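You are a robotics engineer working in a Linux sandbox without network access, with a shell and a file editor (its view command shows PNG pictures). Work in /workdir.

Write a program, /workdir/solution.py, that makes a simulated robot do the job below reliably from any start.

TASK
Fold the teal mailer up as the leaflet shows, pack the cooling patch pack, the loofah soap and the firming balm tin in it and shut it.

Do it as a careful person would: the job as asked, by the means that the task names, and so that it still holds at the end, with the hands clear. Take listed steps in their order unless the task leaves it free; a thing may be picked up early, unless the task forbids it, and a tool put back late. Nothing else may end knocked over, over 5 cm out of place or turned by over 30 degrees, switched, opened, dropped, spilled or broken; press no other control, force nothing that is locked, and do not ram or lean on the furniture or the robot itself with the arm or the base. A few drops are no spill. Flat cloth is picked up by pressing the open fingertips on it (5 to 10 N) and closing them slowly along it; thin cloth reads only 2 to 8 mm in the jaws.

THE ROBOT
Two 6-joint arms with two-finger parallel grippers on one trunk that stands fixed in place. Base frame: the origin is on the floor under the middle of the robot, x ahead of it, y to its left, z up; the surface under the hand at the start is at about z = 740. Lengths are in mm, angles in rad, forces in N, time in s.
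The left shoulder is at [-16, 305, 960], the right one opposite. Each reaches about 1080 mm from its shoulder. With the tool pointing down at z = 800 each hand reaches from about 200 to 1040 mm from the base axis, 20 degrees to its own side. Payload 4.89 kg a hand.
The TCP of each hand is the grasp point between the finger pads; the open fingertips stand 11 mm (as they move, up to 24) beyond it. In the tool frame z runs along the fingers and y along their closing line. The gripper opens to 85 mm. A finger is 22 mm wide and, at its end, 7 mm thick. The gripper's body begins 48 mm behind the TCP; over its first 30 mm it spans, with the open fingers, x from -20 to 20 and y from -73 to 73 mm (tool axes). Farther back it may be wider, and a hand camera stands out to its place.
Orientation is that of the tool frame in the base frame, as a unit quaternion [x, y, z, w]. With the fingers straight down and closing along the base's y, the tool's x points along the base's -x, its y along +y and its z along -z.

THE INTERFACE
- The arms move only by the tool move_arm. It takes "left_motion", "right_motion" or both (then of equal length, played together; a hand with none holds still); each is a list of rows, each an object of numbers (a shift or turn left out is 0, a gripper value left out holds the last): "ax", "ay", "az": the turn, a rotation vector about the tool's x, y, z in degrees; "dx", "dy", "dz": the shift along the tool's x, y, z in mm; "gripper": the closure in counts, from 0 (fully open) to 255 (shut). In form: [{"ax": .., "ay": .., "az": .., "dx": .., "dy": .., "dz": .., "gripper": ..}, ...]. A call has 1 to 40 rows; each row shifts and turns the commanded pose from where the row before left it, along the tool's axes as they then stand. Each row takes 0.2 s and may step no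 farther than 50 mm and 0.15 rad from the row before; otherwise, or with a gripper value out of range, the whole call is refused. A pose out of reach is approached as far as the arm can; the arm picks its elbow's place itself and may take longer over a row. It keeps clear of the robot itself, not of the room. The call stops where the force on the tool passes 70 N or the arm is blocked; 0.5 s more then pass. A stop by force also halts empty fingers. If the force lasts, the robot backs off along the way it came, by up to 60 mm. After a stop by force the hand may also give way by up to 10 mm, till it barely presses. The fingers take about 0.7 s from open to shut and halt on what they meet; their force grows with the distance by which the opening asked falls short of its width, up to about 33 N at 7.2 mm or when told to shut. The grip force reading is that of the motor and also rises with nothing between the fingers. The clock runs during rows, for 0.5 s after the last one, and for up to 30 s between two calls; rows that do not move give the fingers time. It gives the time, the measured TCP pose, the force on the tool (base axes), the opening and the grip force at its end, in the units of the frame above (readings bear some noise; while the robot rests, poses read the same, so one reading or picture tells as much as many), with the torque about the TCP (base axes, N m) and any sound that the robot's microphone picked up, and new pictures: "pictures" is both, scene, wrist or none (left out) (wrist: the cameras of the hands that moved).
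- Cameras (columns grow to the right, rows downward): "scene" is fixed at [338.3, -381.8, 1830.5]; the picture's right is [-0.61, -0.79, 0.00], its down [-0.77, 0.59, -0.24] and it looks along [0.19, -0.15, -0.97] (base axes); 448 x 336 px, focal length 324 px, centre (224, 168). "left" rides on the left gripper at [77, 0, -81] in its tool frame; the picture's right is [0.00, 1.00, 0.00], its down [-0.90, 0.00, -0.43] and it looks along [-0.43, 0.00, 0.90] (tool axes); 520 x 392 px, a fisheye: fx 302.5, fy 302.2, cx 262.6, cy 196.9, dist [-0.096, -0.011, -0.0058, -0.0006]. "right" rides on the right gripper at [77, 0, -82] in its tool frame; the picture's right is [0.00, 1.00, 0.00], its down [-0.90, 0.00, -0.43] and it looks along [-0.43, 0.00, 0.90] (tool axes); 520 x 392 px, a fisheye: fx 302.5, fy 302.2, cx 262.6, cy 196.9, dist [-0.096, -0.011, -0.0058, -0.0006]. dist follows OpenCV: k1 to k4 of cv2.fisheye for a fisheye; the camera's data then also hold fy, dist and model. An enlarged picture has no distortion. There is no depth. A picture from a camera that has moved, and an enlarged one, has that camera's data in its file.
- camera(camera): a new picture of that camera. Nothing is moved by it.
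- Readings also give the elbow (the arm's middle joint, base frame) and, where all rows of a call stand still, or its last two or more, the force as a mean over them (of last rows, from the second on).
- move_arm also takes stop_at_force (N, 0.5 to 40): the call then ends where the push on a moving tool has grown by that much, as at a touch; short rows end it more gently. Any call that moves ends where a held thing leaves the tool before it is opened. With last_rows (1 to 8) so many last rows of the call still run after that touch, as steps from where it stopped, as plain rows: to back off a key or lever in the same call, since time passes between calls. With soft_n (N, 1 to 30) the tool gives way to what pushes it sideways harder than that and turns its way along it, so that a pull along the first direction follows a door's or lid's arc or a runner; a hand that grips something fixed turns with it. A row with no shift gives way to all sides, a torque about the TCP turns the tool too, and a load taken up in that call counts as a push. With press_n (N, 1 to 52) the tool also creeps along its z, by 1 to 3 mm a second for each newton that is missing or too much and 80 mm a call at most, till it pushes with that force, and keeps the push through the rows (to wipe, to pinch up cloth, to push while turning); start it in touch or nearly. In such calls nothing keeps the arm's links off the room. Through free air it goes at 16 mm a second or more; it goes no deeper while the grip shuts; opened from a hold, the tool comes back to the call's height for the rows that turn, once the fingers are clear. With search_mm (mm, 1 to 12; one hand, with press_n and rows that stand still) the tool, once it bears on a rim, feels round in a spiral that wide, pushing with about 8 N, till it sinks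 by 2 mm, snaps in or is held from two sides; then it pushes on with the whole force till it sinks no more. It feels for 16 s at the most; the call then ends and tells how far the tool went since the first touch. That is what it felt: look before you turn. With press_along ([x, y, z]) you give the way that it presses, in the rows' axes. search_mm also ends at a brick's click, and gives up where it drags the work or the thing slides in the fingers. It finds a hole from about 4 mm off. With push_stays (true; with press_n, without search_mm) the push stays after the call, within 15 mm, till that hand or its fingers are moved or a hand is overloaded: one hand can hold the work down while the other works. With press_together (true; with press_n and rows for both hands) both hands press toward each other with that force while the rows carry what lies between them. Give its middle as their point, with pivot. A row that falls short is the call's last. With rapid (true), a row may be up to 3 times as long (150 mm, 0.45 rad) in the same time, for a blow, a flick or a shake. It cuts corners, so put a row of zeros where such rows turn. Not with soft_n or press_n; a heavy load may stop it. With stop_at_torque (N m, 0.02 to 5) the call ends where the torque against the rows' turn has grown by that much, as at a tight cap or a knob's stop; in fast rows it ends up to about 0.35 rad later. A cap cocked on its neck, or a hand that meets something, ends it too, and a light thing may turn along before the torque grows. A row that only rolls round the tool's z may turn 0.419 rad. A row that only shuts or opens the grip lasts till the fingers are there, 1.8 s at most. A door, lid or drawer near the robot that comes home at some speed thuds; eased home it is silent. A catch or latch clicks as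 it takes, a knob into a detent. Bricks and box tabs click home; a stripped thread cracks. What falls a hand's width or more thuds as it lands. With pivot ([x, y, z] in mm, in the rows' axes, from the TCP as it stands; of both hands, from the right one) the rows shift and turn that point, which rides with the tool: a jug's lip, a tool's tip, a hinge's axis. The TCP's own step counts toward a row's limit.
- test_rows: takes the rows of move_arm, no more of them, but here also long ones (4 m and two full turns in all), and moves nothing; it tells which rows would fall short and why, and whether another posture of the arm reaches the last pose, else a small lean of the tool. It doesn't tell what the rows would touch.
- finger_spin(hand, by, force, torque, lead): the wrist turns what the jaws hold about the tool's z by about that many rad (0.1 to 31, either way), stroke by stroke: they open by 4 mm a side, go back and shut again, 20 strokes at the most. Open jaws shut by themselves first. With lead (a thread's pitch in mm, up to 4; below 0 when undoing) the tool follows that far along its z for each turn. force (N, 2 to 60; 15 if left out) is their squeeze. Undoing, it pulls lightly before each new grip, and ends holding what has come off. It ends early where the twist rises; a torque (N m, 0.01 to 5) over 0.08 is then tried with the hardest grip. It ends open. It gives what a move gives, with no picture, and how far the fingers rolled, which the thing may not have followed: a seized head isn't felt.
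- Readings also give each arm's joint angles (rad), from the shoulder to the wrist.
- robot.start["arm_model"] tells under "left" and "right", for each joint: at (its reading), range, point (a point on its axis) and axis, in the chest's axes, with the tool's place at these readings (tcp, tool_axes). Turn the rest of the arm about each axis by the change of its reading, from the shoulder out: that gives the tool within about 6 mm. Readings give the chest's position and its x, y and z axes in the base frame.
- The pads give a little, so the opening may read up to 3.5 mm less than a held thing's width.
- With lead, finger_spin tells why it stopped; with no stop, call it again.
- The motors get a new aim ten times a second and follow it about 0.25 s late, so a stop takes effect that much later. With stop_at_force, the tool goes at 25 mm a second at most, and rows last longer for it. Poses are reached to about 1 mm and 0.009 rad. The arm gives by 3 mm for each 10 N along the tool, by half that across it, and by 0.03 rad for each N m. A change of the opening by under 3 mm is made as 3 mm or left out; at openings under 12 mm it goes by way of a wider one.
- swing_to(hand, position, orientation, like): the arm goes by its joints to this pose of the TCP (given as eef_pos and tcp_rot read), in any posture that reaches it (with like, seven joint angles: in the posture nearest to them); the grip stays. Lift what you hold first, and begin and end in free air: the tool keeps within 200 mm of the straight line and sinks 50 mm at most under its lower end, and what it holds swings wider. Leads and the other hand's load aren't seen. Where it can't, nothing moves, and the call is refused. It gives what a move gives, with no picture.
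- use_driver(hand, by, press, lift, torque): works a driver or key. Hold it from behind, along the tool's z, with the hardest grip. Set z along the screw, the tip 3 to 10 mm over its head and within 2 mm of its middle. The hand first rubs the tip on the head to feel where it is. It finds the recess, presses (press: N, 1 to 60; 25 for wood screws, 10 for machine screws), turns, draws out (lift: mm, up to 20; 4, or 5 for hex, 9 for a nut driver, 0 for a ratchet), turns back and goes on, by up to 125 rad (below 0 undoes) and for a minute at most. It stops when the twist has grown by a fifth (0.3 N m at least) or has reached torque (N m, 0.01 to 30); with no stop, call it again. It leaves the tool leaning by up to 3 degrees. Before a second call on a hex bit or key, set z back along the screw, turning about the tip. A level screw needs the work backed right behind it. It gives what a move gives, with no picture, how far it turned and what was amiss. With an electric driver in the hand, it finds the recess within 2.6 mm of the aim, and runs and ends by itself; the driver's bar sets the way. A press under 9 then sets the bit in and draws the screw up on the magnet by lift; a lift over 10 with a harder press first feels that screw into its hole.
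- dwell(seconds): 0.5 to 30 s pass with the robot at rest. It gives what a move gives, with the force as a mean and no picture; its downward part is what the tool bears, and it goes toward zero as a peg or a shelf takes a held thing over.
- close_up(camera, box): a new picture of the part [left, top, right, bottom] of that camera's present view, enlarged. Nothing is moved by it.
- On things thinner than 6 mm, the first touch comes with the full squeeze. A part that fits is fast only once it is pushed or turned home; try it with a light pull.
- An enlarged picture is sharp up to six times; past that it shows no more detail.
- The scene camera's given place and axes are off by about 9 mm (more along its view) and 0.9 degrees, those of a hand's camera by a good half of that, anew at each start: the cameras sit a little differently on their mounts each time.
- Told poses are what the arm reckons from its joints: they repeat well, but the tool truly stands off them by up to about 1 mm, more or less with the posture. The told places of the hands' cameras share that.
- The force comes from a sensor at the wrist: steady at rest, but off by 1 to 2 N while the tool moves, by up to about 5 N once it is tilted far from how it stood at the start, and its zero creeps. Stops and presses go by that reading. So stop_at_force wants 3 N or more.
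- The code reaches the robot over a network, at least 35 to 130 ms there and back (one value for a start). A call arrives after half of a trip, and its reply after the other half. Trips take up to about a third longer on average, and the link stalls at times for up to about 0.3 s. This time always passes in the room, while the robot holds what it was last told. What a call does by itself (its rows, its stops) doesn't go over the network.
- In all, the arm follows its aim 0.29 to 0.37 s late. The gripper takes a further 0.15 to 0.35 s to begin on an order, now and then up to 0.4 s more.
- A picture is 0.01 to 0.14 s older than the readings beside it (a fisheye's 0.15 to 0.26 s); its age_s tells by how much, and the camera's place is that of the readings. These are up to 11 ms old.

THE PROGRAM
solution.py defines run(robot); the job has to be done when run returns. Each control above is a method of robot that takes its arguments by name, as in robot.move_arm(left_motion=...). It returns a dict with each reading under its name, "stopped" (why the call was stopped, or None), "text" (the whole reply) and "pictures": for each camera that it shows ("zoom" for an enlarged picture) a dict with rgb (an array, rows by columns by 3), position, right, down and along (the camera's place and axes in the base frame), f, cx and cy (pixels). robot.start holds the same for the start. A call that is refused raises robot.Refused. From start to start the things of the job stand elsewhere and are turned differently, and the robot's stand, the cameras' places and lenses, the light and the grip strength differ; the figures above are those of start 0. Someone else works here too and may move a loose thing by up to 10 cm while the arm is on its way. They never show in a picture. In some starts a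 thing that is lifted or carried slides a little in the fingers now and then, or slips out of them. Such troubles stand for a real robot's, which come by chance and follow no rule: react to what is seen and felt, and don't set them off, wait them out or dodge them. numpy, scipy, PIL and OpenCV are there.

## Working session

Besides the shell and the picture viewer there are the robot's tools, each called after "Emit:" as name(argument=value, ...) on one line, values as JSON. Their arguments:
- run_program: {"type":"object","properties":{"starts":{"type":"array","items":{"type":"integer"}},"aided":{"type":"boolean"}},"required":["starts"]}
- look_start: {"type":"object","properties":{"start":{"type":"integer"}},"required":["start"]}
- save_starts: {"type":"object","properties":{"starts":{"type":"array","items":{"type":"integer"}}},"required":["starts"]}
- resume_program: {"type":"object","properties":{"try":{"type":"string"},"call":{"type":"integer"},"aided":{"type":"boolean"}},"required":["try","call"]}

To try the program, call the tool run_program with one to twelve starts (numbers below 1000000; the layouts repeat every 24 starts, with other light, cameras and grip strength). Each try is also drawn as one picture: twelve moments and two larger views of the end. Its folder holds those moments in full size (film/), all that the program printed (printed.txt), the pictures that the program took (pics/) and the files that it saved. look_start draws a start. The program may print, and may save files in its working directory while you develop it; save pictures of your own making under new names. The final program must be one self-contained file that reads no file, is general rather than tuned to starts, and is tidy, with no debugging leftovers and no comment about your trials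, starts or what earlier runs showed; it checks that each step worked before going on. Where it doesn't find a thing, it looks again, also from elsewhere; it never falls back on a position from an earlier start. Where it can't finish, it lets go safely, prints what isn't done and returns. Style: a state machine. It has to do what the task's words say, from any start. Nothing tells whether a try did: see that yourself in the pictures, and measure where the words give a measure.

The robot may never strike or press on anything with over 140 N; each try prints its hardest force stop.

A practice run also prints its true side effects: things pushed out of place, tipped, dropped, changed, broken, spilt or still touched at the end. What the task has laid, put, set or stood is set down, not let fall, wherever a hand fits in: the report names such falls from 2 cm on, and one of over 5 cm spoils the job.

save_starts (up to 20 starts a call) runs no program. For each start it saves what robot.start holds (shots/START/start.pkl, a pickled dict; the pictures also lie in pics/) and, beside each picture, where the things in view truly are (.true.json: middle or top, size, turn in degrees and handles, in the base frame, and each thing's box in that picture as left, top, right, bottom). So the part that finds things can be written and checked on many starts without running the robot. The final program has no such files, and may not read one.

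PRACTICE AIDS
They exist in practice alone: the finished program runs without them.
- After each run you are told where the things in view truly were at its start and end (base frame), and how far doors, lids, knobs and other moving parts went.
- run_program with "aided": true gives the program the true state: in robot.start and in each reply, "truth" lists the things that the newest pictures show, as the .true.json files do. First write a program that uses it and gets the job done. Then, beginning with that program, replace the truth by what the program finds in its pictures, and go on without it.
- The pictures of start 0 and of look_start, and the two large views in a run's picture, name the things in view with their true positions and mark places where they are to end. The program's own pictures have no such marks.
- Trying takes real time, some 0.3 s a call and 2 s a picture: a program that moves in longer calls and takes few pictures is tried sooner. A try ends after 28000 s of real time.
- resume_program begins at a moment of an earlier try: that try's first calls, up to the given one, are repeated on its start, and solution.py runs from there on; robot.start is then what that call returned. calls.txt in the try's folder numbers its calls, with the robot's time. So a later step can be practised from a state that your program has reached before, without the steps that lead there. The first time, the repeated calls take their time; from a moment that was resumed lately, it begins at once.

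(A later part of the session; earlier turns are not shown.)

```bash
cd /workdir && cat src/f_job.py
```

```text
# ---------------------------------------------------------------- the job
class State(Enum):
    """The steps in their order: what each is for, and how often it may be entered."""
    SURVEY = "find the mailer, the table and the goods", 4
    CLEAR = "clear the way for the blank", 9
    SLIDE = "slide the blank to the table's edge", 26
    LIFT_BACK = "lift the back wall", 7
    FRONT_WALL = "fold the front wall up", 4
    BACK_WALL = "fold the back wall up", 4
    DRAG = "move the mailer clear of the table's edge", 5
    EARS = "fold the four ears in", 7
    SIDES = "roll both sides over till they lock", 7
    PACK = "pack the goods", 22
    WINGS = "fold the lid's wings in", 8
    FLAP = "bend the flap", 4
    LID = "shut the lid", 5
    DONE = "", 1


CLEARANCE = 320.0              # from the blank's middle to what must stay out of the way


class Job:
    """Each state first looks, goes on to the next if its work is seen to be done, and else does a piece of it."""

    def __init__(self, robot):
        self.robot, self.arms = robot, Arms(robot)
        self.left, self.right = self.arms.both
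        self.mounts = {name: np.zeros(6) for name in ("scene", "left", "right")}
        self.goods = goods()
        self.box = self.at_edge = self.at_work = None
        self.unsure = []           # creases that were worked on since the last look
        self.inspected = None      # the count of moves at that look
        self.locked = set()        # sides whose tabs have clicked home
        self.fast = {}             # the angles of the creases that these hold
        self.load = None           # the hand that holds a good, and that good
        self.home = False          # whether the lid was felt to go all the way down

    def run(self, state=State.SURVEY):
        entries = Counter()
        while state is not State.DONE and entries[state] < state.value[1]:
            entries[state] += 1
            try:
                state = getattr(self, state.name.lower())()
            except (Setback, self.robot.Refused) as why:
                print(f"Setback while trying to {state.value[0]}: {why}")
                self.back_off()
        self.back_off()
        undone = [later.value[0] for later in list(State)[list(State).index(state):-1]]
        print("Not done: " + "; ".join(undone) if undone else "The mailer is folded, packed and shut.")

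    def back_off(self):
        """Sets down what is held, lets go and raises both hands."""
        for hand in self.arms.both:
            hand.sync()
            for step in (self.unload, self.withdraw):
                try:
                    step(hand)
                except (Setback, self.robot.Refused):
                    hand.sync()

    def unload(self, hand):
        if self.load and self.load[0] is hand:
            good, self.load = self.load[1], None
            good.place = Frame((*hand.tip[:2], TABLE_Z), good.place.yaw)
            if self.holds(hand):
                hand.touch((TABLE_Z - hand.tip[2]) * UP)

    def withdraw(self, hand):
        if hand.tip[2] < TABLE_Z + 240:
            hand.set_grip(min(OPEN, hand.read("grip_width") + 20))
            hand.move([drawn_back((hand.tip, hand.rot), 70)], step=20)
            hand.shift((TABLE_Z + 260 - hand.tip[2]) * UP)

    # -------- looking
    def view(self, name):
        return View(name, self.arms.note(self.robot.camera(camera=name))["pictures"][name], self.mounts[name])

    def look(self, paths):
        """The views of these hands' cameras, once they have come to rest at the ends of their paths."""
        self.arms.move({hand: path + path[-1:] * 2 for hand, path in paths.items()})
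        return [self.view(hand.name) for hand in paths]

    def make_way(self, hand):
        """Sends the other hand out of this one's way."""
        other = self.arms.on(-hand.side)
        if np.linalg.norm(other.tip - at_rest(other)[0]) > 20:
            other.move([at_rest(other)])

    def sight(self, hand, target, distance, swung=0.0):
        pose = easy_sighting(hand, target, distance, swung)
        return self.look({hand: [pose]}) if pose else []

    def accept(self, box, least):
        """Takes a fit over if at least so many points of its edges, and most of them, agree with the pictures."""
        if box.agreeing < least or box.agreement < 0.55:
            return False
        self.box, self.unsure = box, []
        return True

    def see_blank(self, views, mounts=False):
        rough = views and (find_blank(views) or find_blank(views + [self.view("scene")]))
        if not (rough and self.accept(rough.fitted(views, {}, mounts=mounts), 80)):
            self.box = rough or find_blank([self.view("scene")]) or self.box
            raise Setback("the blank isn't where it was")

    def calibrate(self, hand):
        """Finds how the hand's camera truly sits, from views of the flat blank from three sides."""
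        self.make_way(hand)
        views = [view for swung in (-50, 50, 0) for view in self.sight(hand, self.box.point(0, 55, 0), 330, swung)]
        self.see_blank(views, mounts=True)
        self.mounts[hand.name] = views[0].mount
        return views

    def recognise(self, views, least):
        """Follows the mailer's place and creases into these views; tells whether it is seen well."""
        doubts = {name: 12.0 if name in self.unsure else 4.0 if self.box.angles[name] > 15 else 1.5
                  for name in CREASES if name not in self.fast}
        box = self.box.fitted(views, doubts)
        if box.agreement < 0.8 or box.agreeing < 1.5 * least:
            box = max(box, self.box.searched(views).fitted(views, doubts), key=lambda fit: fit.agreeing)
        for name in self.unsure:
            other = box.scanned(views, name)
            if abs(other.angles[name] - box.angles[name]) > 8:
                box = other.fitted(views, doubts)
        return self.accept(box, least)

    def inspect(self):
        """The mailer as both hands see it from their perches, or failing that from beside them."""
        for swung in (0, -15, 15):
            if self.inspected == self.arms.moves:
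                break
            views = self.look({hand: [perch(self.box, hand, swung)] for hand in self.arms.both})
            if self.recognise(views, 130):
                self.inspected = self.arms.moves
            else:
                self.box = self.box.searched(views + [self.view("scene")])
        if self.inspected != self.arms.moves:
            raise Setback("the mailer doesn't look as it should")
        return self.box

    def astray(self, by):
        """Whether the mailer stands farther than this from where it is worked on."""
        return (np.linalg.norm(self.at_work.origin - self.box.origin) > by
                or abs(wrap(self.at_work.yaw - self.box.yaw)) > by / 3.6)

    def expect(self, angles):
        self.box, self.unsure = self.box.bent(angles), self.unsure + list(angles)

    def spot(self, good, views):
        """Takes a good's place from the view that is nearest to it."""
        seen = [(np.linalg.norm(view.position - place.origin), place) for view in views
                if (place := good.spotted(view, self.arms.table))]
        if seen:
            good.place = min(seen, key=lambda sighted: sighted[0])[1]
        return bool(seen)

    def search_for(self, good):
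        """Looks along the table till the good is seen."""
        for x in (950, 250, 600, 1100, 100):
            target = self.arms.table.point(x, 220, 0)
            hand = min(self.arms.both, key=lambda hand: np.linalg.norm(hand.axis - target))
            self.make_way(hand)
            hand.move([at_rest(hand)])
            if self.spot(good, self.sight(hand, target, 430)):
                return
        raise Setback(f"the {good.name} isn't seen")

    # -------- handling the goods
    @staticmethod
    def holds(hand):
        return hand.read("grip_width") > hand.width + 1.0

    def fetch(self, hand, good):
        """Picks a good up from the table. Returns the tool's lean and the fingertips' height over the good's foot."""
        for _ in range(4):
            frame, lean, _ = grasp_of(good, hand)
            view, = self.look({hand: [(*drawn_back(frame.pose((0, 0, 10), tool(0, -lean)), 90), OPEN)]})
            was = good.place
            if not self.spot(good, [view]):
                self.search_for(good)
                raise Setback(f"the {good.name} wasn't where it had been seen")
            if np.linalg.norm(good.place.origin - was.origin) < 12 and abs(wrap(good.place.yaw - was.yaw, 180)) < 12:
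                break
        else:
            raise Setback(f"the {good.name} isn't seen clearly")
        frame, lean, _ = grasp_of(good, hand)
        height = 4 + TIP_HALF[0] * sin(lean)
        grasp = frame.pose((0, 0, height), tool(0, -lean))
        hand.move([drawn_back(grasp, 60), (grasp[0] + 20 * UP, None)], good.width + 28, step=25)
        if hand.touch(-20 * UP, force=6, step=4):
            raise Setback(f"the fingers met something on their way round the {good.name}")
        hand.set_grip(good.width - 3.5)
        self.load = hand, good
        if abs(hand.read("grip_width") - good.width) > 3:
            raise Setback(f"the {good.name} doesn't sit square in the jaws")
        hand.shift(32 * UP, step=16, carrying=True)
        return lean, height

    def set_down(self, hand, good, pose, opening, highest):
        """Lowers the held good from just above this pose till it stands, and lets go; not if it stands too high."""
        hand.touch((pose[0][2] - 5 - hand.tip[2]) * UP, step=3)
        if not self.holds(hand):
            raise Setback(f"the {good.name} slipped from the jaws")
        if hand.tip[2] > pose[0][2] + highest:
            return False
        self.load = None
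        hand.set_grip(good.width + opening)
        hand.shift(75 * UP, step=20)
        return True

    def clearance(self, point):
        """How far a point is from where the blank has to go and from where it is worked on."""
        start, end = self.box.point(0, 55, 0), self.at_edge.point(0, 55, 0)
        way = [start + t * (end - start) for t in span(0.3, 1, 0.1)]
        return np.linalg.norm(np.array(way + [self.at_work.origin]) - point, axis=1).min()

    def parking(self, good):
        """The hand that is to move a good out of the way, and the frame in which it sets it down."""
        def merit(choice):
            hand, point = choice
            reach = abs(flat(point - hand.axis))
            others = min(np.linalg.norm(other.place.origin - point) for other in self.goods if other is not good)
            margins = [self.clearance(point) - CLEARANCE, others - 110, reach - 375, 820 - reach, eases[hand],
                       gap_to_blank(np.array(flat(self.box.local(point)))) - 70]
            return min(*margins, 40) - np.linalg.norm(point - good.place.origin) / 40

        eases = {hand: grasp_of(good, hand)[2] + 20 for hand in self.arms.both}
        hand, point = max(((hand, self.arms.table.point(x, depth, 0)) for hand in self.arms.both
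                           for x in range(60, 1141, 30) for depth in range(70, 371, 30)), key=merit)
        return hand, Frame(point, np.angle(flat(point - hand.axis), deg=True) - 90)

    def park(self, good):
        hand, spot = self.parking(good)
        self.make_way(hand)
        lean, height = self.fetch(hand, good)
        pose = spot.pose((0, 0, height), tool(0, -lean))
        hand.move([(pose[0] + up * UP, pose[1]) for up in (32, 22)], step=30, carrying=True)
        if not self.set_down(hand, good, pose, 25, 12):
            raise Setback(f"something lies where the {good.name} was to go")
        good.place, good.parked = Frame(spot.origin, spot.yaw + 90), True

    # -------- the states: getting ready
    def survey(self):
        views = [self.view(name) for name in self.mounts]
        self.box = find_blank(views)
        self.arms.table = self.box and find_table(views, self.box.point(0, 55, 0))
        if not self.arms.table:
            self.arms.move({hand: [at_rest(hand)] for hand in self.arms.both})
            raise Setback("the blank or the table isn't seen")
        views = views[1:] + self.calibrate(self.right)
        near = edge_station(self.arms).point(100, -12, 0)
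        views += self.look({self.right: [sighting(near, self.arms.table.yaw, 20, 330)]})
        self.arms.table = fit_table(self.arms.table, views[-1:], near)
        if not self.arms.table:
            raise Setback("the table's edge isn't seen")
        self.at_edge = edge_station(self.arms)
        self.at_work = work_station(self.arms, self.at_edge)
        for good in self.goods:
            if not self.spot(good, views):
                self.search_for(good)
        return State.CLEAR

    def clear(self):
        for good in self.goods:
            if self.clearance(good.place.origin) < CLEARANCE and not good.parked:
                self.park(good)
                return State.CLEAR
        return State.SLIDE

    def slider(self):
        return Slider(self.arms, [good.place.origin for good in self.goods], self.at_edge)

    def slide(self):
        self.make_way(self.right)
        self.see_blank(self.sight(self.right, self.box.point(0, 55, 0), 350))
        slider = self.slider()
        miss = slider.miss(flat(self.box.origin), heading(self.box.yaw))
        push = slider.plan(self.box, 4) if miss > 7 else None
        if push is None and miss < 14:
            if not self.mounts["left"].any():
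                self.calibrate(self.left)
            return State.LIFT_BACK
        if push is None:
            self.park(min(self.goods, key=lambda good: np.linalg.norm(good.place.origin - self.box.origin)))
            return State.SLIDE
        landing, way, yaws = slider.finger_path(self.box, *push)
        hand = min(self.arms.both, key=lambda hand: (not slider.in_reach(hand, way).all(), abs(way[0] - flat(hand.axis))))
        home = flat(hand.axis) - way[len(way) // 2]
        lean = home / abs(home) * np.clip((np.abs(way - flat(hand.axis)).max() - 820) / 5, 0, 22)
        spins = yaws + 90 + 180 * np.round((np.angle(-home, deg=True) - yaws.mean() - 90) / 180)
        rots = [attitude((lean.real, lean.imag), spin) for spin in spins]
        self.make_way(hand)
        hand.move([(solid(landing, 80), rots[0]), (solid(landing, 12), None)], SHUT)
        hand.touch(-18 * UP)
        height = hand.tip[2] - TABLE_Z + 0.3
        hand.move([(solid(place, height), rot) for place, rot in zip(way, rots)], step=12)
        back = way[-1] + 5 * (way[-2] - way[-1]) / abs(way[-2] - way[-1])
        hand.move([(solid(back, height), None), (solid(back, 110), None)])
        hand.sync()
        self.box = Mailer(solid(way[-1] - heading(yaws[-1]) * slider.strokes[push[0]][0], 0), yaws[-1])
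        return State.SLIDE

    # -------- the states: folding
    def lift_back(self):
        """Pressing the overhanging front wall tips the flap up; a finger goes under it and raises the back."""
< truncated lines 309-343 >
...-120, 100), None)], step=12)
        right.unpin()
        return State.FRONT_WALL

    def back_wall(self):
        """Bent well past upright, first by the flap and then by the wall itself, it springs back to nearly upright."""
        box, left, right = self.inspect(), self.left, self.right
        now = box.angles["back wall"]
        if now > 76:
            return State.DRAG
        self.expect({"back wall": 82})
        left.move([beside(box, -1), box.pose((-220, 120, 200), tool(-35))], SHUT)
        right.pin(on_side(box, 1, 165), 35)
        if now < 66:
            left.move([drawn_back(behind_lid(box, now - 15), 70)])
            left.move([behind_lid(box, a) for a in (*span(now - 22, 135, 7), *span(135, 58, 8))], step=25)
        outside = shifted(behind_wall(box, 68), box, (0, 65, 0))
        left.move([shifted(outside, box, (-80, 0, 40)), outside, behind_wall(box, 68)], step=30)
        left.move([behind_wall(box, a) for a in span(68, 130, 8)] + [behind_wall(box, 149, 40.5)], step=7)
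        self.arms.wait(8)
        left.move([behind_wall(box, a) for a in span(140, 76, 12)] + [outside], step=20)
        left.move([shifted(outside, box, (-180, 0, 110)), beside(box, -1)])
        right.unpin()
        return State.BACK_WALL

    def drag(self):
        box, goal, hand = self.inspect(), self.at_work, self.right
        if not self.astray(18):
            return State.EARS
        turned, wall = wrap(goal.yaw - box.yaw), box.angles["front wall"]
        self.left.move([beside(box, -1)])
        grip = on_front_wall(box, 1, wall, 0, 0)
        hand.move([drawn_back(grip, 80)], 45)
        hand.move([grip], step=25)
        hand.set_grip(SHUT)
        if hand.read("grip_width") < 1.2:
            raise Setback("the front wall isn't in the jaws")
        way = [Frame(box.origin + t * (goal.origin - box.origin), box.yaw + t * turned) for t in span(0, 1, 0.25)]
        self.arms.move({hand: [on_front_wall(frame, 1, wall, 0, 0, lift=1) for frame in way]}, step=15, angle=4)
        self.box = Mailer(goal.origin, goal.yaw, box.angles)
        hand.set_grip(35)
        hand.move([drawn_back((hand.tip, hand.rot), 80)])
        return State.DRAG

    def ears(self):
        box = self.inspect()
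        if self.astray(50):
            return State.DRAG
        for name, side in SIDES.items():
            ends = {f"{name} {end} ear": y for end, y in (("front", -1), ("back", 1))
                    if box.angles[f"{name} {end} ear"] < 55}
            if ends:
                break
        else:
            return State.SIDES
        worker, holder = self.arms.on(side), self.arms.on(-side)
        worker.move([beside(box, side)], SHUT)
        holder.pin(on_side(box, -side), 25)
        for ear, end in ends.items():
            self.expect({ear: 78})
            first = on_ear(box, side, end, 0, 16)
            worker.move([drawn_back(first, 90), first])
            worker.move([on_ear(box, side, end, a) for a in span(-10, 142, 10)], step=10)
            self.arms.wait(4)
            worker.move([on_ear(box, side, end, a) for a in span(142, 60, 16)]
                        + [drawn_back(on_ear(box, side, end, 60), 110)], step=25)
        holder.unpin()
        return State.EARS

    def sides(self):
        box = self.inspect()
        if self.astray(50):
            return State.DRAG
        self.locked = {name for name in self.locked if box.angles[f"{name} outer wall"] > 70}
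        name = next((name for name in ("right", "left") if name not in self.locked), None)
        if name is None:
            self.fast = {crease: 89.5 for crease in CREASES if "wall" in crease or "ear" in crease}
            self.box = box.bent(self.fast)
            return State.PACK
        if box.angles[f"{name} outer wall"] > 25:
            raise Setback(f"the {name} side is left half rolled")
        side = SIDES[name]
        worker, holder = self.arms.on(side), self.arms.on(-side)
        self.expect({f"{name} outer wall": 90, f"{name} wall top": 90, f"{name} inner wall": 90})
        self.box = self.box.bent({"front wall": 88, "back wall": 88, f"{name} front ear": 90, f"{name} back ear": 90})
        self.roll_over(box, side, worker, holder)
        if not self.locked:
            self.square_back(box, holder)
        if self.lock(box, side, worker, holder):
            self.locked.add(name)
            self.unsure = [f"{name} outer wall"]
        worker.set_grip(30)
        worker.move([drawn_back((worker.tip, worker.rot), 110)])
        return State.SIDES

    def roll_over(self, box, side, worker, holder):
        """One hand lifts the mailer by its front wall; the other gets under a side, raises it and bends it in."""
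        wall, under = box.angles["front wall"], under_side(box, side, 8)
        outside, grip = shifted(under, box, (45 * side, 0, 0)), on_front_wall(box, -side, wall)
        self.arms.move({holder: [drawn_back(grip, 90)], worker: [beside(box, side), shifted(outside, box, 70 * UP), outside]},
                       {holder: 45, worker: SHUT})
        holder.move([grip], step=25)
        holder.set_grip(SHUT)
        if holder.read("grip_width") < 1.2:
            raise Setback("the front wall isn't in the jaws")
        holder.move([on_front_wall(box, -side, wall, lean=32, lift=25)], step=10, carrying=True)
        worker.move([under], step=15)
        holder.move([on_front_wall(box, -side, 88, lift=lift) for lift in (10, -4)], step=12, carrying=True)
        worker.move([under_side(box, side, a) for a in span(8, 100, 7)]
                    + [over_side(box, side, a) for a in span(15, 55, 10)], step=15)
        worker.move([astride_side(box, side, *at) for at in ((56, 84, 0), (50, 82, 66))], step=4)
        worker.move([astride_side(box, side, *at) for at in ((46, 56, 66), (46, 42, 56), (48, 33, 48), (66, 28, 30))],
                    step=5)
        holder.set_grip(35)
        holder.move([drawn_back((holder.tip, holder.rot), 100)])

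    def square_back(self, box, hand):
        """Pushes the flap forward: a back wall that leans out holds its ear up into the side's top."""
        behind = HALF_DEPTH + 205 / np.tan(np.radians(box.angles["back wall"] - 5)) + 26
        hand.move([shifted(at_flap(box, hand.side, 0, 265), box, (120 * hand.side, 0, 0)),
                   at_flap(box, hand.side, behind, 265), at_flap(box, hand.side, behind, 205)], SHUT)
        hand.move([at_flap(box, hand.side, 43, 205)], step=8)
        hand.move([at_flap(box, hand.side, y, z) for y, z in ((100, 215), (100, 265), (10, 265))])

    def lock(self, box, side, worker, holder):
        """Pinches the side's walls together and presses on its top till both tabs click into their slots.

        The tabs scrape over the floor on their way, and ride on a little each time that the pinch is eased."""
        def pinch():
            worker.set_grip(SHUT, rows=8)
            width = worker.read("grip_width")
            worker.set_grip(12.5, rows=7)
            return width

        self.arms.clicks = 0
        for z in (15, 12, 19):
            worker.move([astride_side(box, side, *at) for at in ((64, z + 7, 32), (72, z, 24), (84, z, 12.5))], step=3)
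            if any(pinch() < 16 for _ in range(3)):
                break
        holder.move([shifted(pressing_top(box, side, 150), box, (-45 * side, -12, 0)), pressing_top(box, side, 85)], SHUT)
        for z in (54, 51, 48, 45, 45, 42):
            holder.move([pressing_top(box, side, 72), pressing_top(box, side, z)], step=3)
            pinch()
            holder.move([pressing_top(box, side, 80)], step=8)
            if self.arms.clicks >= 2:
                break
            pinch()
        holder.move([shifted(pressing_top(box, side, 115), box, (-25 * side, -12, 0)),
                     box.pose((-100 * side, -25, 170), tool(-30 * side))])
        return self.arms.clicks >= 2

    # -------- the states: packing
    def look_inside(self, hand):
        """Finds the box and what lies in it, from above."""
        self.make_way(hand)
        view, = self.look({hand: [over_box(self.box)]})
        if not self.recognise([view], 35):
            hand.move([at_rest(hand)])
            self.inspect()
            raise Setback("the box wasn't where it had been seen")
        for good in self.goods:
            place = good.fitted(view, self.box.origin, TABLE_Z + CARD, reach=70)
            if place and self.within(place.origin):
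                good.place, good.inside = place, True
            elif good.inside:
                good.pushes = 0        # set down in the box, it lies askew or under another

    def within(self, point):
        return (np.abs(self.box.local(point)[:2]) < (SIDE_X, HALF_DEPTH)).all()

    def pack(self):
        hand = min(self.arms.both, key=lambda hand: np.linalg.norm(hand.tip - self.box.origin) - hand.side * 20)
        self.look_inside(hand)
        for good in self.goods:
            if not good.inside:
                self.put_in(good, hand)
                return State.PACK
            if good.end and good.pushes and self.box.local(good.place.origin)[0] / good.end < 0.96:
                self.nudge(good, hand)
                return State.PACK
        return State.WINGS

    def berth(self, good):
        """The last good goes into the middle of the gap between the others, with room for a finger by the pack."""
        if good.end:
            return good.berth
        tin, pack = (self.box.local(other.place.origin)[0] for other in self.goods[:2])
        return np.clip((pack + tin) / 2 + 6, -18, 18), good.berth[1]

    def put_in(self, good, looker):
        if self.within(good.place.origin):
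            self.search_for(good)
        box, (x, y) = self.box, self.berth(good)
        here = box.local(good.place.origin)
        side = 1 if here[0] > 0 else -1
        hand = max(self.arms.both, key=lambda hand: min(grasp_of(good, hand)[2], 10) + (hand.side == side))
        looker.move([beside(box, side if hand is looker else looker.side)])
        if grasp_of(good, hand)[1] > good.leans[1]:
            return self.park(good)
        self.make_way(hand)
        lean, height = self.fetch(hand, good)
        rot, floor = tool(0, -lean), height + CARD
        round_lid = [(side * max(abs(here[0]), 230), here[1], height + 32)] if here[1] > -40 else []
        way = round_lid + [(175 * side, -30, floor + 75), (x, y / 3, floor + 75)]
        hand.move([box.pose(point, rot) for point in way], step=30, carrying=True)
        good.place = Frame(box.point(x, y, 0), box.yaw + 90)
        hand.move([box.pose((x, y / 3, floor + 45), rot), box.pose((x, y, floor + 27), rot)], step=12, carrying=True)
        good.inside = self.set_down(hand, good, box.pose((x, y, floor), rot), 4, 22)
        if not good.inside:
            hand.move([box.pose((x, y / 3, floor + 75), rot), box.pose((175 * side, -30, floor + 75), rot),
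                       box.pose((230 * side, 0, floor + 32), rot)], step=20, carrying=True)
            raise Setback(f"the {good.name} met something in the box")

    def nudge(self, good, hand):
        """Pushes a good along the floor of the box to its end."""
        good.pushes -= 1
        x, y, _ = self.box.local(good.place.origin)
        way, rot = np.sign(good.end), tool(0, -good.leans[0])
        behind = way * (good.width / 2 + TIP_HALF[1])
        start = x - behind - 6 * way
        hand.move([self.box.pose((start, y / 3, 85), rot)], SHUT)
        hand.move([self.box.pose((start, y, 30), rot)], step=20)
        if not hand.touch(-18 * UP, step=4):
            hand.move([self.box.pose((good.end - behind + back * way, y, 12), rot) for back in (1, -3)], step=6)
        hand.move([self.box.pose((self.box.local(hand.tip)[0], y / 3, 90), rot)])

    # -------- the states: shutting
    def wings(self):
        box = self.inspect()
        if self.astray(50):
            return State.DRAG
        name = next((name for name in ("right", "left") if box.angles[f"{name} wing"] < 83), None)
        if name is None:
            return State.FLAP
        side, now = SIDES[name], box.angles[f"{name} wing"]
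        worker, holder = self.arms.on(side), self.arms.on(-side)
        self.expect({f"{name} wing": 89})
        first, last = on_wing(box, side, 0, 18), 165 if now < 60 else 173
        worker.move([beside(box, side)], SHUT)
        holder.pin(on_wall_top(box, -side), 30)
        worker.move([drawn_back(first, 70), first])
        worker.move([on_wing(box, side, a) for a in span(-10, last, 10)], step=10)
        self.arms.wait(4)
        worker.move([on_wing(box, side, a) for a in span(last, 70, 16)] + [drawn_back(on_wing(box, side, 70), 110)],
                    step=25)
        holder.unpin()
        return State.WINGS

    def flap(self):
        """Bent only so far that it still presses on the front wall: that is what holds the lid shut."""
        box, left = self.inspect(), self.left
        if box.angles["flap"] > 25:
            return State.LID
        self.expect({"flap": 44})
        self.right.pin(on_wall_top(box, 1), 30)
        left.move([box.pose((-130, 10, 260), tool(-10, 0, -90)), on_flap(box, 0, 0, 85)], 45)
        left.move([on_flap(box, 0, 0, 14)], step=25)
        left.set_grip(SHUT)
        left.move([on_flap(box, -18 * t, 90 * t, 14) for t in span(0, 1, 0.07)], step=15)
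        self.arms.wait(3)
        left.move([on_flap(box, -18 * t, 45 + 45 * t, 14) for t in span(1, 0, 0.2)], step=15)
        left.set_grip(30)
        left.move([on_flap(box, 0, 45, 85)])
        self.right.unpin()
        return State.FLAP

    def lid(self):
        """The open jaws hold the flap bent while they bring it down behind the front wall; one finger ends it."""
        box, left = self.inspect(), self.left
        now = box.angles["lid"] + box.angles["back wall"] - 90
        if now > 86 and self.home:
            return State.DONE
        if now < 40 and min(box.angles["left wing"], box.angles["right wing"]) < 81:
            return State.WINGS
        self.expect({"lid": 90, "flap": 90})
        self.right.pin(on_wall_top(box, 1), 30)
        if now < 60:
            above = astride_flap(box, now, 25, now / 3, 38, 25)
            left.move([(above[0] + 45 * UP, *above[1:]), above])
            left.move([astride_flap(box, now, a, now / 3, 38, np.interp(a, (25, 90, 105), (25, 8, 0)))
                       for a in span(25, 105, 8)], step=8)
            way = [astride_flap(box, a, np.interp(a, (0, 50, 66), (105, 112, 108)), a / 3, 35) for a in span(now, 66, 4)]
        else:
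            left.move([drawn_back(on_lid(box, 68, 15, 62), 60)], 62)
            way = []
        way += [on_lid(box, 68, 15, 62), on_lid(box, 76, 5, 68), on_lid(box, 90, 0, 68), on_lid(box, 91, 0, 68, 2)]
        left.move(way, step=6, stop_at_force=20)
        self.arms.wait(3)
        self.home = left.measured()[0][2] < way[-2][0][2] + 4
        left.set_grip(OPEN)
        left.unpin()
        self.right.unpin()
        return State.LID


def run(robot):
    Job(robot).run()
```

```bash
cd /workdir && sed -n 305,347p src/f_job.py; cat src/e_poses.py
```

```text
    # -------- the states: folding
    def lift_back(self):
        """Pressing the overhanging front wall tips the flap up; a finger goes under it and raises the back."""
        box, left, right = self.inspect(), self.left, self.right
        if box.angles["back wall"] > 25:
            return State.FRONT_WALL
        if self.slider().miss(flat(box.origin), heading(box.yaw)) > 17:
            return State.SLIDE
        self.expect({"back wall": 39})
        press, under = on_overhang(box), behind_lid(box, 10)
        lever = -self.arms.table.local(press[0])[1] - TIP_HALF[1]
        outside = shifted(under, box, (-100, 0, 10))
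        self.arms.move({left: [shifted(outside, box, 80 * UP), outside],
                        right: [shifted(press, box, 80 * UP), shifted(press, box, 8 * UP)]}, {left: SHUT, right: SHUT})
        right.move([shifted(press, box, -(0.42 * lever + 1.5) * UP)], step=4)
        left.move([under], step=25)
        right.move([shifted(press, box, 5 * UP)], step=4)
        right.pin(on_base(box), 30)
        left.move([behind_lid(box, a) for a in (*span(10, 100, 6), *span(100, 42, 8))], step=25)
        left.move([drawn_back(behind_lid(box, 42), 70), beside(box, -1)])
        right.unpin()
        return State.LIFT_BACK

    def front_wall(self):
        box, left, right = self.inspect(), self.left, self.right
        if box.angles["front wall"] > 68:
            return State.BACK_WALL
        if self.arms.table.local(box.origin)[1] > OVERHANG_DEPTH + 22:
            raise Setback("the front wall no longer sticks out over the table's edge")
        now = box.angles["front wall"]
        self.expect({"front wall": 82})
        outside = shifted(under_front(box, max(now - 10, 0)), box, (0, -13, 0))
        left.move([shifted(outside, box, 100 * UP)], SHUT)
        right.pin(behind_front(box), 45)
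        left.move([outside], step=25)
        left.move([under_front(box, a) for a in span(max(now - 10, 0) - 6, 144, 6)], step=8)
        self.arms.wait(7)
        left.move([under_front(box, a) for a in span(144, 66, 8)] + [(box.point(-32, -120, 100), None)], step=12)
        right.unpin()
        return State.FRONT_WALL

    def back_wall(self):


# ---------------------------------------------------------------- poses of the hands
# A pose is (place of the shut fingertips, attitude), perhaps with the jaws' opening.
LID_HINGE = np.array([0, HALF_DEPTH + 1, WALL + HINGE_Z])
OVERHANG_DEPTH = 72.0          # from the table's edge to the base's middle while the front wall sticks out


def drawn_back(pose, by):
    return pose[0] - by * pose[1][:, 2], pose[1]


def shifted(pose, frame, by):
    return pose[0] + frame.rot @ by, pose[1]


def reach_of_tips(width):
    """How far the fingertips stand behind their shut place at this opening."""
    return 57 * (1 - np.sqrt(1 - (max(width / 2 - 5, 0) / 57) ** 2))


def upright(angle):
    """The vertical, tipped toward the mailer's front by this angle."""
    return np.array([0, -sin(angle), cos(angle)])


def at_rest(hand):
    return np.array([410.0, hand.axis[1] - 130 * hand.side, 1000.0]), attitude(), OPEN


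def sighting(target, azimuth, tilt, distance):
    """The hand's camera looks at a target from `tilt` off the vertical toward `azimuth`, past the open fingers."""
    away = np.array([cos(azimuth), sin(azimuth), 0])
    rot = attitude(away[:2] * (tilt - 17.5), azimuth + 180)
    return target + distance * (sin(tilt) * away + cos(tilt) * UP) + rot @ (-77, 0, 81 + TIP), rot, OPEN


def easy_sighting(hand, target, distance, swung=0.0):
    """The steepest sighting that the arm reaches with ease, or None."""
    azimuth = np.angle(flat(hand.axis) - flat(target), deg=True) + swung
    poses = [sighting(target, azimuth, tilt, distance) for tilt in (18, 26, 34, 42, 50)]
    return next((pose for pose in poses if hand.ease(*pose) > 5), None)


def perch(box, hand, swung=0.0):
    """Where a hand waits between steps and looks at the mailer."""
    return sighting(box.point(0, 10, 50), box.yaw - 90 + (75 + swung) * hand.side, 42, 350)


def over_box(box):
    return sighting(box.point(0, 0, 20), box.yaw - 90, 21, 245)


def beside(box, side):
    return box.pose((230 * side, -30, 175), tool(25 * side, 0, 30 * side))


def pinning(box, x, y, z, rot):
    return box.pose(against((x, y, z), UP, rot), rot)


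def on_base(box):
    return pinning(box, 25, -15, CARD, tool(20, -10))


def behind_front(box):
    return pinning(box, -15, 30, CARD, tool(28, 5, 90))


def on_side(box, side, x=135):
    return pinning(box, x * side, 0, CARD, tool(np.interp(x, (135, 165), (38, 22)) * side, 5, 90 * side))


def on_wall_top(box, side):
    return pinning(box, 99 * side, -5, WALL + CARD, tool(22 * side, 0, 90 * side))


def on_overhang(box):
    return box.pose((28, -HALF_DEPTH - WALL + 4.5, CARD), tool(0, 0, 90))


def behind_lid(box, angle):
    """The left finger bears the lid by its flap, at this angle round the back crease."""
    along, outward = np.array([0, cos(angle), sin(angle)]), np.array([0, sin(angle), -cos(angle)])
    lean, spin = (np.interp(angle, (45, 120), v) for v in ((56, 42), (90, 55)))
    return box.pose(np.array([-60, HALF_DEPTH, HINGE_Z]) + 200 * along + 14 * outward, tool(-lean, 0, spin))


def behind_wall(box, angle, radius=54.0):
    """The left finger on the outer face of the back wall."""
    rot = tool(-22, 25, -90)
    along, outward = np.array([0, cos(angle), sin(angle)]), np.array([0, sin(angle), -cos(angle)])
    return box.pose(against(np.array([10, HALF_DEPTH, HINGE_Z]) + radius * along + HINGE_Z * outward, outward, rot), rot)


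def under_front(box, angle, lean=20.0):
    """The left finger carries the front wall round its crease; at first the wall's edge rides on the finger's side."""
    along, outward = np.array([0, -cos(angle), sin(angle)]), np.array([0, -sin(angle), -cos(angle)])
    edge = np.array([-32, -HALF_DEPTH, HINGE_Z]) + WALL * along + HINGE_Z * outward
    corner = edge - 17 * (upright(lean) if angle < 90 - lean else along)
    return box.pose(corner - TIP_HALF[0] * upright(lean - 90) - 2 * outward, tool(0, -lean, 180))


def on_front_wall(box, side, angle, x=30.0, lean=25.0, lift=0.0):
    """A hand grips the front wall, which stands at this angle."""
    tip = np.array([x * side, -HALF_DEPTH, HINGE_Z + lift]) + 26 * upright(90 - angle)
    return box.pose(tip, turn((1, 0, 0), 90 - angle) @ tool(lean * side, 0, 90 * side))


def on_ear(box, side, end, angle, clear=0.0):
    """A finger on the outer face of an ear (end: -1 front, 1 back) folded by this angle."""
    rot, wall = tool(45 * side, 0, 90 * side), box.angles["back wall" if end > 0 else "front wall"]
    along, outward = np.array([side * cos(angle), -end * sin(angle), 0]), np.array([side * sin(angle), end * cos(angle), 0])
    touch = np.array([EAR_X * side, end * (HALF_DEPTH + 18 * cos(wall)), 18]) + 35 * along + (HINGE_Z + clear) * outward
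    return box.pose(against(touch, outward, rot), rot)


def under_side(box, side, angle):
    """A finger bears a side's three panels, at this angle round their first crease."""
    lean, spin, y = (np.interp(angle, (15, 45, 100), v) for v in ((55, 55, 30), (-90, -90, 0), (-36, -25, -12)))
    x, z = np.array([SIDE_X, HINGE_Z]) + 108 * np.array([cos(angle), sin(angle)]) + 12 * np.array([sin(angle), -cos(angle)])
    return box.pose((x * side, y, max(z, 13)), tool(lean * side, 0, spin * side))


def over_side(box, side, angle):
    """The finger bends the inner wall in by this angle over the upright outer wall."""
    x, z = SIDE_X - 50 * sin(angle) + 9 * cos(angle), WALL + HINGE_Z + 50 * cos(angle) + 4 * sin(angle)
    return box.pose((x * side, -12, z), tool((30 - angle / 4) * side))


def astride_side(box, side, x, z, width):
    """The jaws stand astride a side, the inner pad's end at (x, z)."""
    rot = tool(0, -25)
    return *box.pose(np.array([(x + width / 2) * side, -8 - z / 4, z]) + reach_of_tips(width) * rot[:, 2], rot), width


def pressing_top(box, side, z):
    """The other hand's fingertips, from across the box, on the top of a side."""
    return box.pose((91 * side, 22, z), tool(-33 * side, -5))


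def at_flap(box, side, y, z):
    return box.pose((0, y, z), tool(30 * side))


def on_wing(box, side, angle, clear=0.0):
    """A finger on the outer face of a wing folded by this angle."""
    rot, lid = tool(45 * side), turn((1, 0, 0), box.angles["lid"])
    along, outward = lid @ (side * cos(angle), -sin(angle), 0), lid @ (side * sin(angle), cos(angle), 0)
    touch = LID_HINGE + lid @ (WING_X * side, 0, 65) + 35 * along + (HINGE_Z + clear) * outward
    return box.pose(against(touch, outward, rot), rot)


def on_flap(box, lid, flap, out):
    """The left hand grips the flap, `out` from its crease."""
    return box.pose(LID_HINGE + LID * upright(lid) + out * upright(lid + flap), tool(0, -lid - flap, -90))


def astride_flap(box, lid, flap, lean, out, slack=0.0):
    """The left jaws stand astride the flap's crease: one pad on the lid, one on the flap, `out` from the crease."""
    crease, rot = LID_HINGE + LID * upright(lid), tool(0, -lean, -90)
    front = crease + out * upright(lid + flap) + HINGE_Z * upright(lid + flap - 90)
    across, normal = upright(lean - 90), upright(lid - 90)
    width = ((crease - front) @ normal + HINGE_Z + slack) / (across @ normal)
    return *box.pose(front + across * width / 2 + reach_of_tips(width) * rot[:, 2], rot), width


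def on_lid(box, lid, lean, width, deep=0.0):
    """The rear one of the open left fingers on the lid."""
    rot = tool(0, -lean, -90)
    touch = LID_HINGE + 80 * upright(lid) + (HINGE_Z - deep) * upright(lid - 90)
    return *box.pose(touch - upright(lean - 90) * width / 2 + reach_of_tips(width) * rot[:, 2], rot), width


def grasp_of(good, hand):
    """A frame at a good with y pointing away from the arm, and the least lean at which the arm reaches it."""
    away = np.angle(flat(good.place.origin) - flat(hand.axis), deg=True)
    frame = Frame(good.place.origin, away - 90 + (0 if good.is_round else wrap(good.place.yaw - away, 180)))
    eases = {lean: hand.ease(*frame.pose((0, 0, 75), tool(0, -lean))) for lean in range(good.leans[0], 56, 4)}
    lean = max(eases, key=lambda lean: min(eases[lean], 20) - lean / 100)
    return frame, lean, eases[lean]


def room(poses):
    """The least margin that these poses (hand, pose) leave."""
    return min(hand.ease(*pose) for hand, pose in poses)


def edge_station(arms):
    """Where the blank lies, its front wall over the table's edge, while both long walls are folded."""
    table = arms.table

    def merit(box):
        left = [shifted(behind_lid(box, 10), box, (-100, 0, 10)), behind_lid(box, 60), behind_lid(box, 135),
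                under_front(box, 0), behind_wall(box, 68), perch(box, arms.left), beside(box, -1)]
        right = [on_overhang(box), on_base(box), on_side(box, 1, 165), perch(box, arms.right)]
        poses = [(arms.left, pose) for pose in left] + [(arms.right, pose) for pose in right]
        x = table.local(box.origin)[0]
        return min(room(poses), 2 * (x - 120), 100) + x / 1000

    return max((Mailer(table.point(x, OVERHANG_DEPTH, 0), table.yaw) for x in range(130, 800, 10)), key=merit)


def work_station(arms, first):
    """Where both hands get at the mailer from its sides; as near its first station as may be."""
    table = arms.table

    def merit(box):
        pins = min(table.local(box.point(135 * side, 0, 0))[:2].min() for side in (-1, 1))
        corners = min(table.local(box.point(SIDE_X * side, -HALF_DEPTH, 0))[:2].min() for side in (-1, 1))
        poses = [(hand, pose) for hand in arms.both for pose in (
            shifted(under_side(box, hand.side, 8), box, (45 * hand.side, 0, 0)),
            pressing_top(box, -hand.side, 85), on_ear(box, hand.side, -1, 0), over_box(box),
            drawn_back(on_ear(box, hand.side, 1, 0, 16), 90), drawn_back(on_wing(box, hand.side, 0, 18), 70))]
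        poses.append((arms.left, at_flap(box, -1, 130, 265)))
        trunk = on_flap(box, -18, 90, 14)
        margin = min(room(poses), 2 * pins - 20, 2 * corners - 20, drawn_back(trunk, WRIST)[0][0] - 220, 65)
        return margin - np.linalg.norm(box.origin - first.origin) / 30 - abs(box.yaw - first.yaw) / 5

    x, walls = table.local(first.origin)[0], {"front wall": 80, "back wall": 80}
    return max((Mailer(table.point(x + along, depth, 0), table.yaw + turned, walls) for along in range(-40, 161, 20)
                for depth in range(100, 261, 20) for turned in range(-40, 1, 8)), key=merit)
```

```bash
cd /workdir && cat src/a_motion.py src/b_card.py
```

```text
import re
from collections import Counter
from enum import Enum

import cv2
import numpy as np
from scipy.spatial.transform import Rotation

# ---------------------------------------------------------------- geometry
UP = np.array([0.0, 0.0, 1.0])
TABLE_Z = 740.0
TOOL_DOWN = np.diag([-1.0, 1.0, -1.0])
TIP = 24.0                     # shut fingertips beyond the TCP
TIP_HALF = (11.0, 7.5)         # half sizes of the shut fingertips along the tool's x and y
WRIST, LINK, OFFSET = 266.0, 100.0, 133.0   # from the shut fingertips to the wrist's joints, one after the other
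STRETCH, JOINT_RADIUS = 805.0, 60.0
TABLE_WIDTH, FREE_DEPTH, STAND_HEIGHT = 1200.0, 440.0, 275.0   # stands lean back from behind the table's free strip
SHUT, OPEN = 0.0, 85.3


def sin(degrees):
    return np.sin(np.radians(degrees))


def cos(degrees):
    return np.cos(np.radians(degrees))


def wrap(degrees, period=360.0):
    return (degrees + period / 2) % period - period / 2


def unit(vectors):
    return vectors / (np.linalg.norm(vectors, axis=-1, keepdims=True) + 1e-9)


def turn(axis, degrees):
    return cv2.Rodrigues(np.radians(degrees) * np.asarray(axis, float))[0]


def attitude(lean=(0.0, 0.0), spin=0.0):
    """Tool pointing down, spun about the vertical, its back end then leaned along `lean` (degrees)."""
    return turn((-lean[1], lean[0], 0.0), 1.0) @ turn(UP, spin) @ TOOL_DOWN


def lean_and_spin(rot):
    """The inverse of attitude, as one vector."""
    back = -rot[:, 2]
    flat = np.hypot(back[0], back[1])
    lean = back[:2] * np.degrees(np.arctan2(flat, back[2])) / max(flat, 1e-9)
    rest = turn((-lean[1], lean[0], 0.0), -1.0) @ rot @ TOOL_DOWN
    return np.array([lean[0], lean[1], np.degrees(np.arctan2(rest[1, 0], rest[0, 0]))])


def span(start, end, step):
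    """Values after `start` up to `end`, at most `step` apart."""
    return np.linspace(start, end, max(1, int(np.ceil(abs(end - start) / step))) + 1)[1:]


class Frame:
    """A level frame: its origin in the base frame and the heading of its x axis."""

    def __init__(self, origin, yaw):
        self.origin = np.array(origin, float)
        self.yaw = float(yaw)
        self.rot = turn(UP, yaw)

    def point(self, *p):
        return self.origin + np.asarray(p if len(p) == 3 else p[0], float) @ self.rot.T

    def local(self, p):
        return (np.asarray(p, float) - self.origin) @ self.rot

    def pose(self, p, tool):
        return self.point(p), self.rot @ tool


def tool(lean_x=0.0, lean_y=0.0, spin=0.0):
    """An attitude in the mailer's frame. At spin 0 the jaws close along x and the camera is in front."""
    return attitude((lean_x, lean_y), spin + 90.0)


def against(point, normal, rot):
    """Where the shut fingertips' middle is when they touch a face at about `point`."""
    normal = np.asarray(normal, float)
    return np.asarray(point, float) + normal * (np.abs(normal @ rot[:, :2]) @ TIP_HALF)


# ---------------------------------------------------------------- arms
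class Setback(Exception):
    """A step did not go as it should."""


class Hand:
    """One arm. It keeps the commanded pose of the shut fingertips, from which all rows are reckoned."""

    def __init__(self, arms, name, side):
        self.arms, self.name, self.side = arms, name, side
        self.axis = np.array([60.0, -420.0 * side, 960.0])
        self.width = self.read("grip_width")
        self.sync()

    def read(self, what):
        return self.arms.last[f"{self.name}_{what}"]

    def measured(self):
        rot = Rotation.from_quat(self.read("tcp_rot")).as_matrix()
        return np.array(self.read("eef_pos")) + TIP * rot[:, 2], rot

    def force(self):
        return np.array(self.read("wrist_force"))

    def sync(self):
        self.tip, self.rot = self.measured()

    def settle_for_less(self):
        """After rows that fell short: goes on from where the hand is, if that is near enough."""
        aim = self.tip
        self.sync()
        if np.linalg.norm(self.tip - aim) > 10:
            raise Setback("a pose is out of reach")

    def posture(self, tip, rot):
        """For a pose: the places of the wrist's three joints, the arm's bearing and the tool's roll against it."""
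        wrist = tip - WRIST * rot[:, 2]
        away = wrist - self.axis
        bearing = np.degrees(np.arctan2(away[1], away[0]) - self.side * np.arcsin(min(OFFSET / np.hypot(*away[:2]), 1.0)))
        to_left = np.array([-sin(bearing), cos(bearing), 0.0])
        link = unit(np.cross(rot[:, 2], to_left))
        joints = np.array([wrist, wrist - LINK * link, wrist - LINK * link - self.side * OFFSET * to_left])
        return joints, bearing, np.degrees(np.arctan2(-link @ rot[:, 1], -link @ rot[:, 0]))

    def margins(self, tip, rot):
        """How far a pose is from a stretched arm, the shoulders, the roll's end, the table and the stands on it."""
        joints, _, roll = self.posture(tip, rot)
        heights = joints[:, 2] - TABLE_Z - JOINT_RADIUS
        depths = self.arms.table.local(joints)[:, 1] + JOINT_RADIUS if self.arms.table else -np.inf
        return (STRETCH - np.linalg.norm(joints[2] - self.axis),
                min(np.hypot(*(joints[0] - hand.axis)[:2]) for hand in self.arms.both) - 320.0,
                5 * (172.0 - abs(roll)), 3 * (heights.min() - 15.0),
                2 * np.maximum(FREE_DEPTH + 0.25 * heights - depths, heights - STAND_HEIGHT).min())

    def ease(self, tip, rot, *_):
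        return min(self.margins(tip, rot))

    def angles(self, tip, rot):
        """Lean and spin of a pose, the spin counted so that the wrist stays within its range."""
        angles, (_, bearing, roll) = lean_and_spin(rot), self.posture(tip, rot)
        angles[2] = bearing + roll + wrap(angles[2] - bearing - roll)
        return angles

    def poses(self, path, step, angle):
        """The path's waypoints (tip, attitude or None, perhaps an opening) cut into poses one row apart."""
        tip, rot, width, out = self.tip, self.rot, self.width, []
        for goal, goal_rot, *opening in path:
            a, b = self.angles(tip, rot), self.angles(goal, rot if goal_rot is None else goal_rot)
            wider = opening[0] - width if opening else 0.0
            count = max(np.linalg.norm(goal - tip) / step, np.linalg.norm(b - a) / angle, abs(wider) / step / 1.5)
            for t in span(0, 1, 1.001 / max(count, 1)):
                between = a + t * (b - a)
                out.append((tip + t * (goal - tip), attitude(between[:2], between[2]), width + t * wider))
            tip, rot, width = out[-1]
        return out

    def rows(self, poses):
        rows = []
        for tip, rot, width in poses:
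            shift = (tip - TIP * rot[:, 2] - self.tip + TIP * self.rot[:, 2]) @ self.rot
            twist = Rotation.from_matrix(self.rot.T @ rot).as_rotvec(degrees=True)
            rows.append(dict(zip(("dx", "dy", "dz", "ax", "ay", "az"), map(float, (*shift, *twist)))))
            rows[-1]["gripper"] = int(np.clip(round(255 * (1 - width / OPEN)), 0, 255))
            self.tip, self.rot, self.width = tip, rot, width
        return rows

    def move(self, path, width=None, **options):
        return self.arms.move({self: path}, {self: width}, **options)

    def shift(self, by, **options):
        return self.move([(self.tip + by, None)], **options)

    def set_grip(self, width, rows=5):
        return self.move([(self.tip, None)] * rows, width)

    def touch(self, by, force=4.0, step=2.0):
        """Moves by at most `by`; tells whether the tool met something on the way."""
        stopped = self.shift(by, step=step, stop_at_force=force)
        self.sync()
        return bool(stopped)

    def pin(self, pose, force):
        """Comes down on a spot with shut fingertips, pushes on it with `force` and keeps the push."""
        self.move([(pose[0] + 70 * UP, pose[1]), (pose[0] + 6 * UP, None)], SHUT)
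        self.sync()
        self.move([(self.tip, None)] * 5, press_n=force, push_stays=True,
                  press_along=[float(v) for v in -UP @ self.rot])
        self.tip[2] = self.measured()[0][2] - 0.3 * self.force()[2]

    def unpin(self, height=80.0):
        self.shift(25 * UP, step=12)
        self.sync()
        self.shift((height - 12) * UP)


class Arms:
    def __init__(self, robot):
        self.robot = robot
        self.last, self.clicks, self.moves, self.table = dict(robot.start), 0, 0, None
        self.left, self.right = Hand(self, "left", -1), Hand(self, "right", 1)
        self.both = (self.left, self.right)

    def on(self, side):
        return self.right if side > 0 else self.left

    def note(self, reply):
        self.last.update(reply)
        self.clicks += reply["text"].count("click")
        return reply

    def move(self, paths, widths=None, step=40.0, angle=7.0, carrying=False, **options):
        """Plays one path for each hand together, the jaws going to `widths` at once.

        Tells whether a touch that was asked for ended it. Any other stop is a setback."""
        for hand, width in (widths or {}).items():
            hand.width = hand.width if width is None else width
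        self.moves += 1
        while any(paths.values()):
            poses = {hand: hand.poses(path or [(hand.tip, None)], step, angle) for hand, path in paths.items()}
            count = min(max(map(len, poses.values())), 40)
            motions = {hand.name + "_motion": hand.rows((own + own[-1:] * count)[:count]) for hand, own in poses.items()}
            reply = self.note(self.robot.move_arm(**motions, **options))
            if stopped := reply["stopped"]:
                for hand in paths:
                    hand.sync()
                if "as much as was asked" in stopped:
                    return True
                if carrying or "left the tool" not in stopped:
                    raise Setback(stopped)
                count = min(int(re.search(r"row (\d+)", stopped).group(1)), count - 1)
            elif "out of reach" in reply["text"]:
                for hand in paths:
                    hand.settle_for_less()
            paths = {hand: own[count:] for hand, own in poses.items()}
        return False

    def wait(self, seconds):
        self.note(self.robot.dwell(seconds=seconds))


# ---------------------------------------------------------------- the mailer
# Its frame: origin on the table under the middle of the base, y toward the lid, x to the right.
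CARD = 3.0                     # thickness
HINGE_Z = CARD / 2
HALF_DEPTH, WALL = 56.5, 61.0  # from the middle to the front and back creases; height of the walls
SIDE_X, TOP = 93.2, 6.7
EAR_X, WING_X = 90.0, 82.0
LID = 110.0
SIDES = {"left": -1, "right": 1}


def mirrored(half):
    return half + [(-x, y) for x, y in half[::-1] if x]


def cut_panels():
    """name: (the panel it hangs on, a point of its crease, the way it extends from there, its flat outline)."""
    panels = {
        "base": (None, (0, 0), (0, 1), mirrored([(SIDE_X, -56.5), (SIDE_X, 56.5)])),
        "front wall": ("base", (0, -56.5), (0, -1),
                       mirrored([(0, -107.5), (7, -110.4), (10, -117.5), (91, -117.5), (91, -56.5)])),
        "back wall": ("base", (0, 56.5), (0, 1), mirrored([(91, 56.5), (91, 117.5)])),
        "lid": ("back wall", (0, 117.5), (0, 1), mirrored([(83, 117.5), (83, 227.5)])),
        "flap": ("lid", (0, 227.5), (0, 1),
                 mirrored([(77.5, 227.5), (77.5, 262), (75.5, 272), (71, 278), (64, 282.3), (55, 283.5)]))}
    ear = [(90, 59.8), (138, 59.8), (142.3, 63.5), (142.3, 100), (118, 114), (90, 116)]
    for side, s in SIDES.items():
        own = {
            "front ear": ("front wall", EAR_X, [(x, -y) for x, y in ear]),
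            "back ear": ("back wall", EAR_X, ear),
            "wing": ("lid", WING_X, [(82, 120), (96, 124.5), (107.7, 133.5), (122.7, 150), (134.2, 166.8),
                                     (134.2, 203.5), (82, 221)]),
            "outer wall": ("base", SIDE_X, [(SIDE_X, -58.3), (154.3, -58.3), (154.3, 58.3), (SIDE_X, 58.3)]),
            "wall top": (f"{side} outer wall", 154.3, [(154.3, -56), (161, -56), (161, 56), (154.3, 56)]),
            "inner wall": (f"{side} wall top", 161, [(161, -55.5), (220, -51.7), (220, 51.7), (161, 55.5)])}
        for name, (parent, crease, outline) in own.items():
            panels[f"{side} {name}"] = (parent, (s * crease, 0), (s, 0), [(s * x, y) for x, y in outline])
    return panels


PANELS = cut_panels()
CREASES = list(PANELS)[1:]
OUTLINES = {name: np.array(panel[3], float) for name, panel in PANELS.items()}


def folded(angles):
    """Each panel's turn and shift in the mailer's frame, for these crease angles."""
    poses = {"base": (np.eye(3), np.zeros(3))}
    for name in CREASES:
        parent, crease, way, _ = PANELS[name]
        (rot, shift), crease = poses[parent], np.array([*crease, HINGE_Z])
        fold = turn((way[1], -way[0], 0), angles[name])
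        poses[name] = rot @ fold, shift + rot @ (crease - fold @ crease)
    return poses


def rim(outline, spacing=7.0):
    """Points along an outline, and the outward normal at each."""
    points, normals = [], []
    outward = np.sign(cv2.contourArea(outline.astype(np.float32), oriented=True))
    for a, b in zip(outline, np.roll(outline, -1, axis=0)):
        length = np.linalg.norm(b - a)
        count = max(1, round(length / spacing))
        points += [a + (b - a) * (k + 0.5) / count for k in range(count)]
        normals += [outward * np.array([b[1] - a[1], a[0] - b[0]]) / length] * count
    return np.array(points), np.array(normals)


def subdivided(outline, spacing=20.0):
    return np.array([a + (b - a) * t for a, b in zip(outline, np.roll(outline, -1, axis=0))
                     for t in span(0, 1, spacing / np.linalg.norm(b - a))])


def at_height(points, z):
    return np.column_stack([points, np.broadcast_to(z, len(points))])


def flat_blank(cell, size):
    """A picture of the flat blank, its origin in the middle."""
    picture = np.zeros((size, size), np.uint8)
    for outline in OUTLINES.values():
        cv2.fillPoly(picture, [np.round(16 * (outline / cell + size // 2)).astype(np.int32)], 1, shift=4)
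    return picture


RIMS = {name: rim(OUTLINES[name]) for name in CREASES}
RIMS.update({f"{side} outer wall": [part[s * RIMS[f"{side} outer wall"][1][:, 0] < 0.5] for part in RIMS[f"{side} outer wall"]]
             for side, s in SIDES.items()})      # their upper creases are hidden by the walls' tops
FACES = {name: subdivided(outline) for name, outline in OUTLINES.items()}
```

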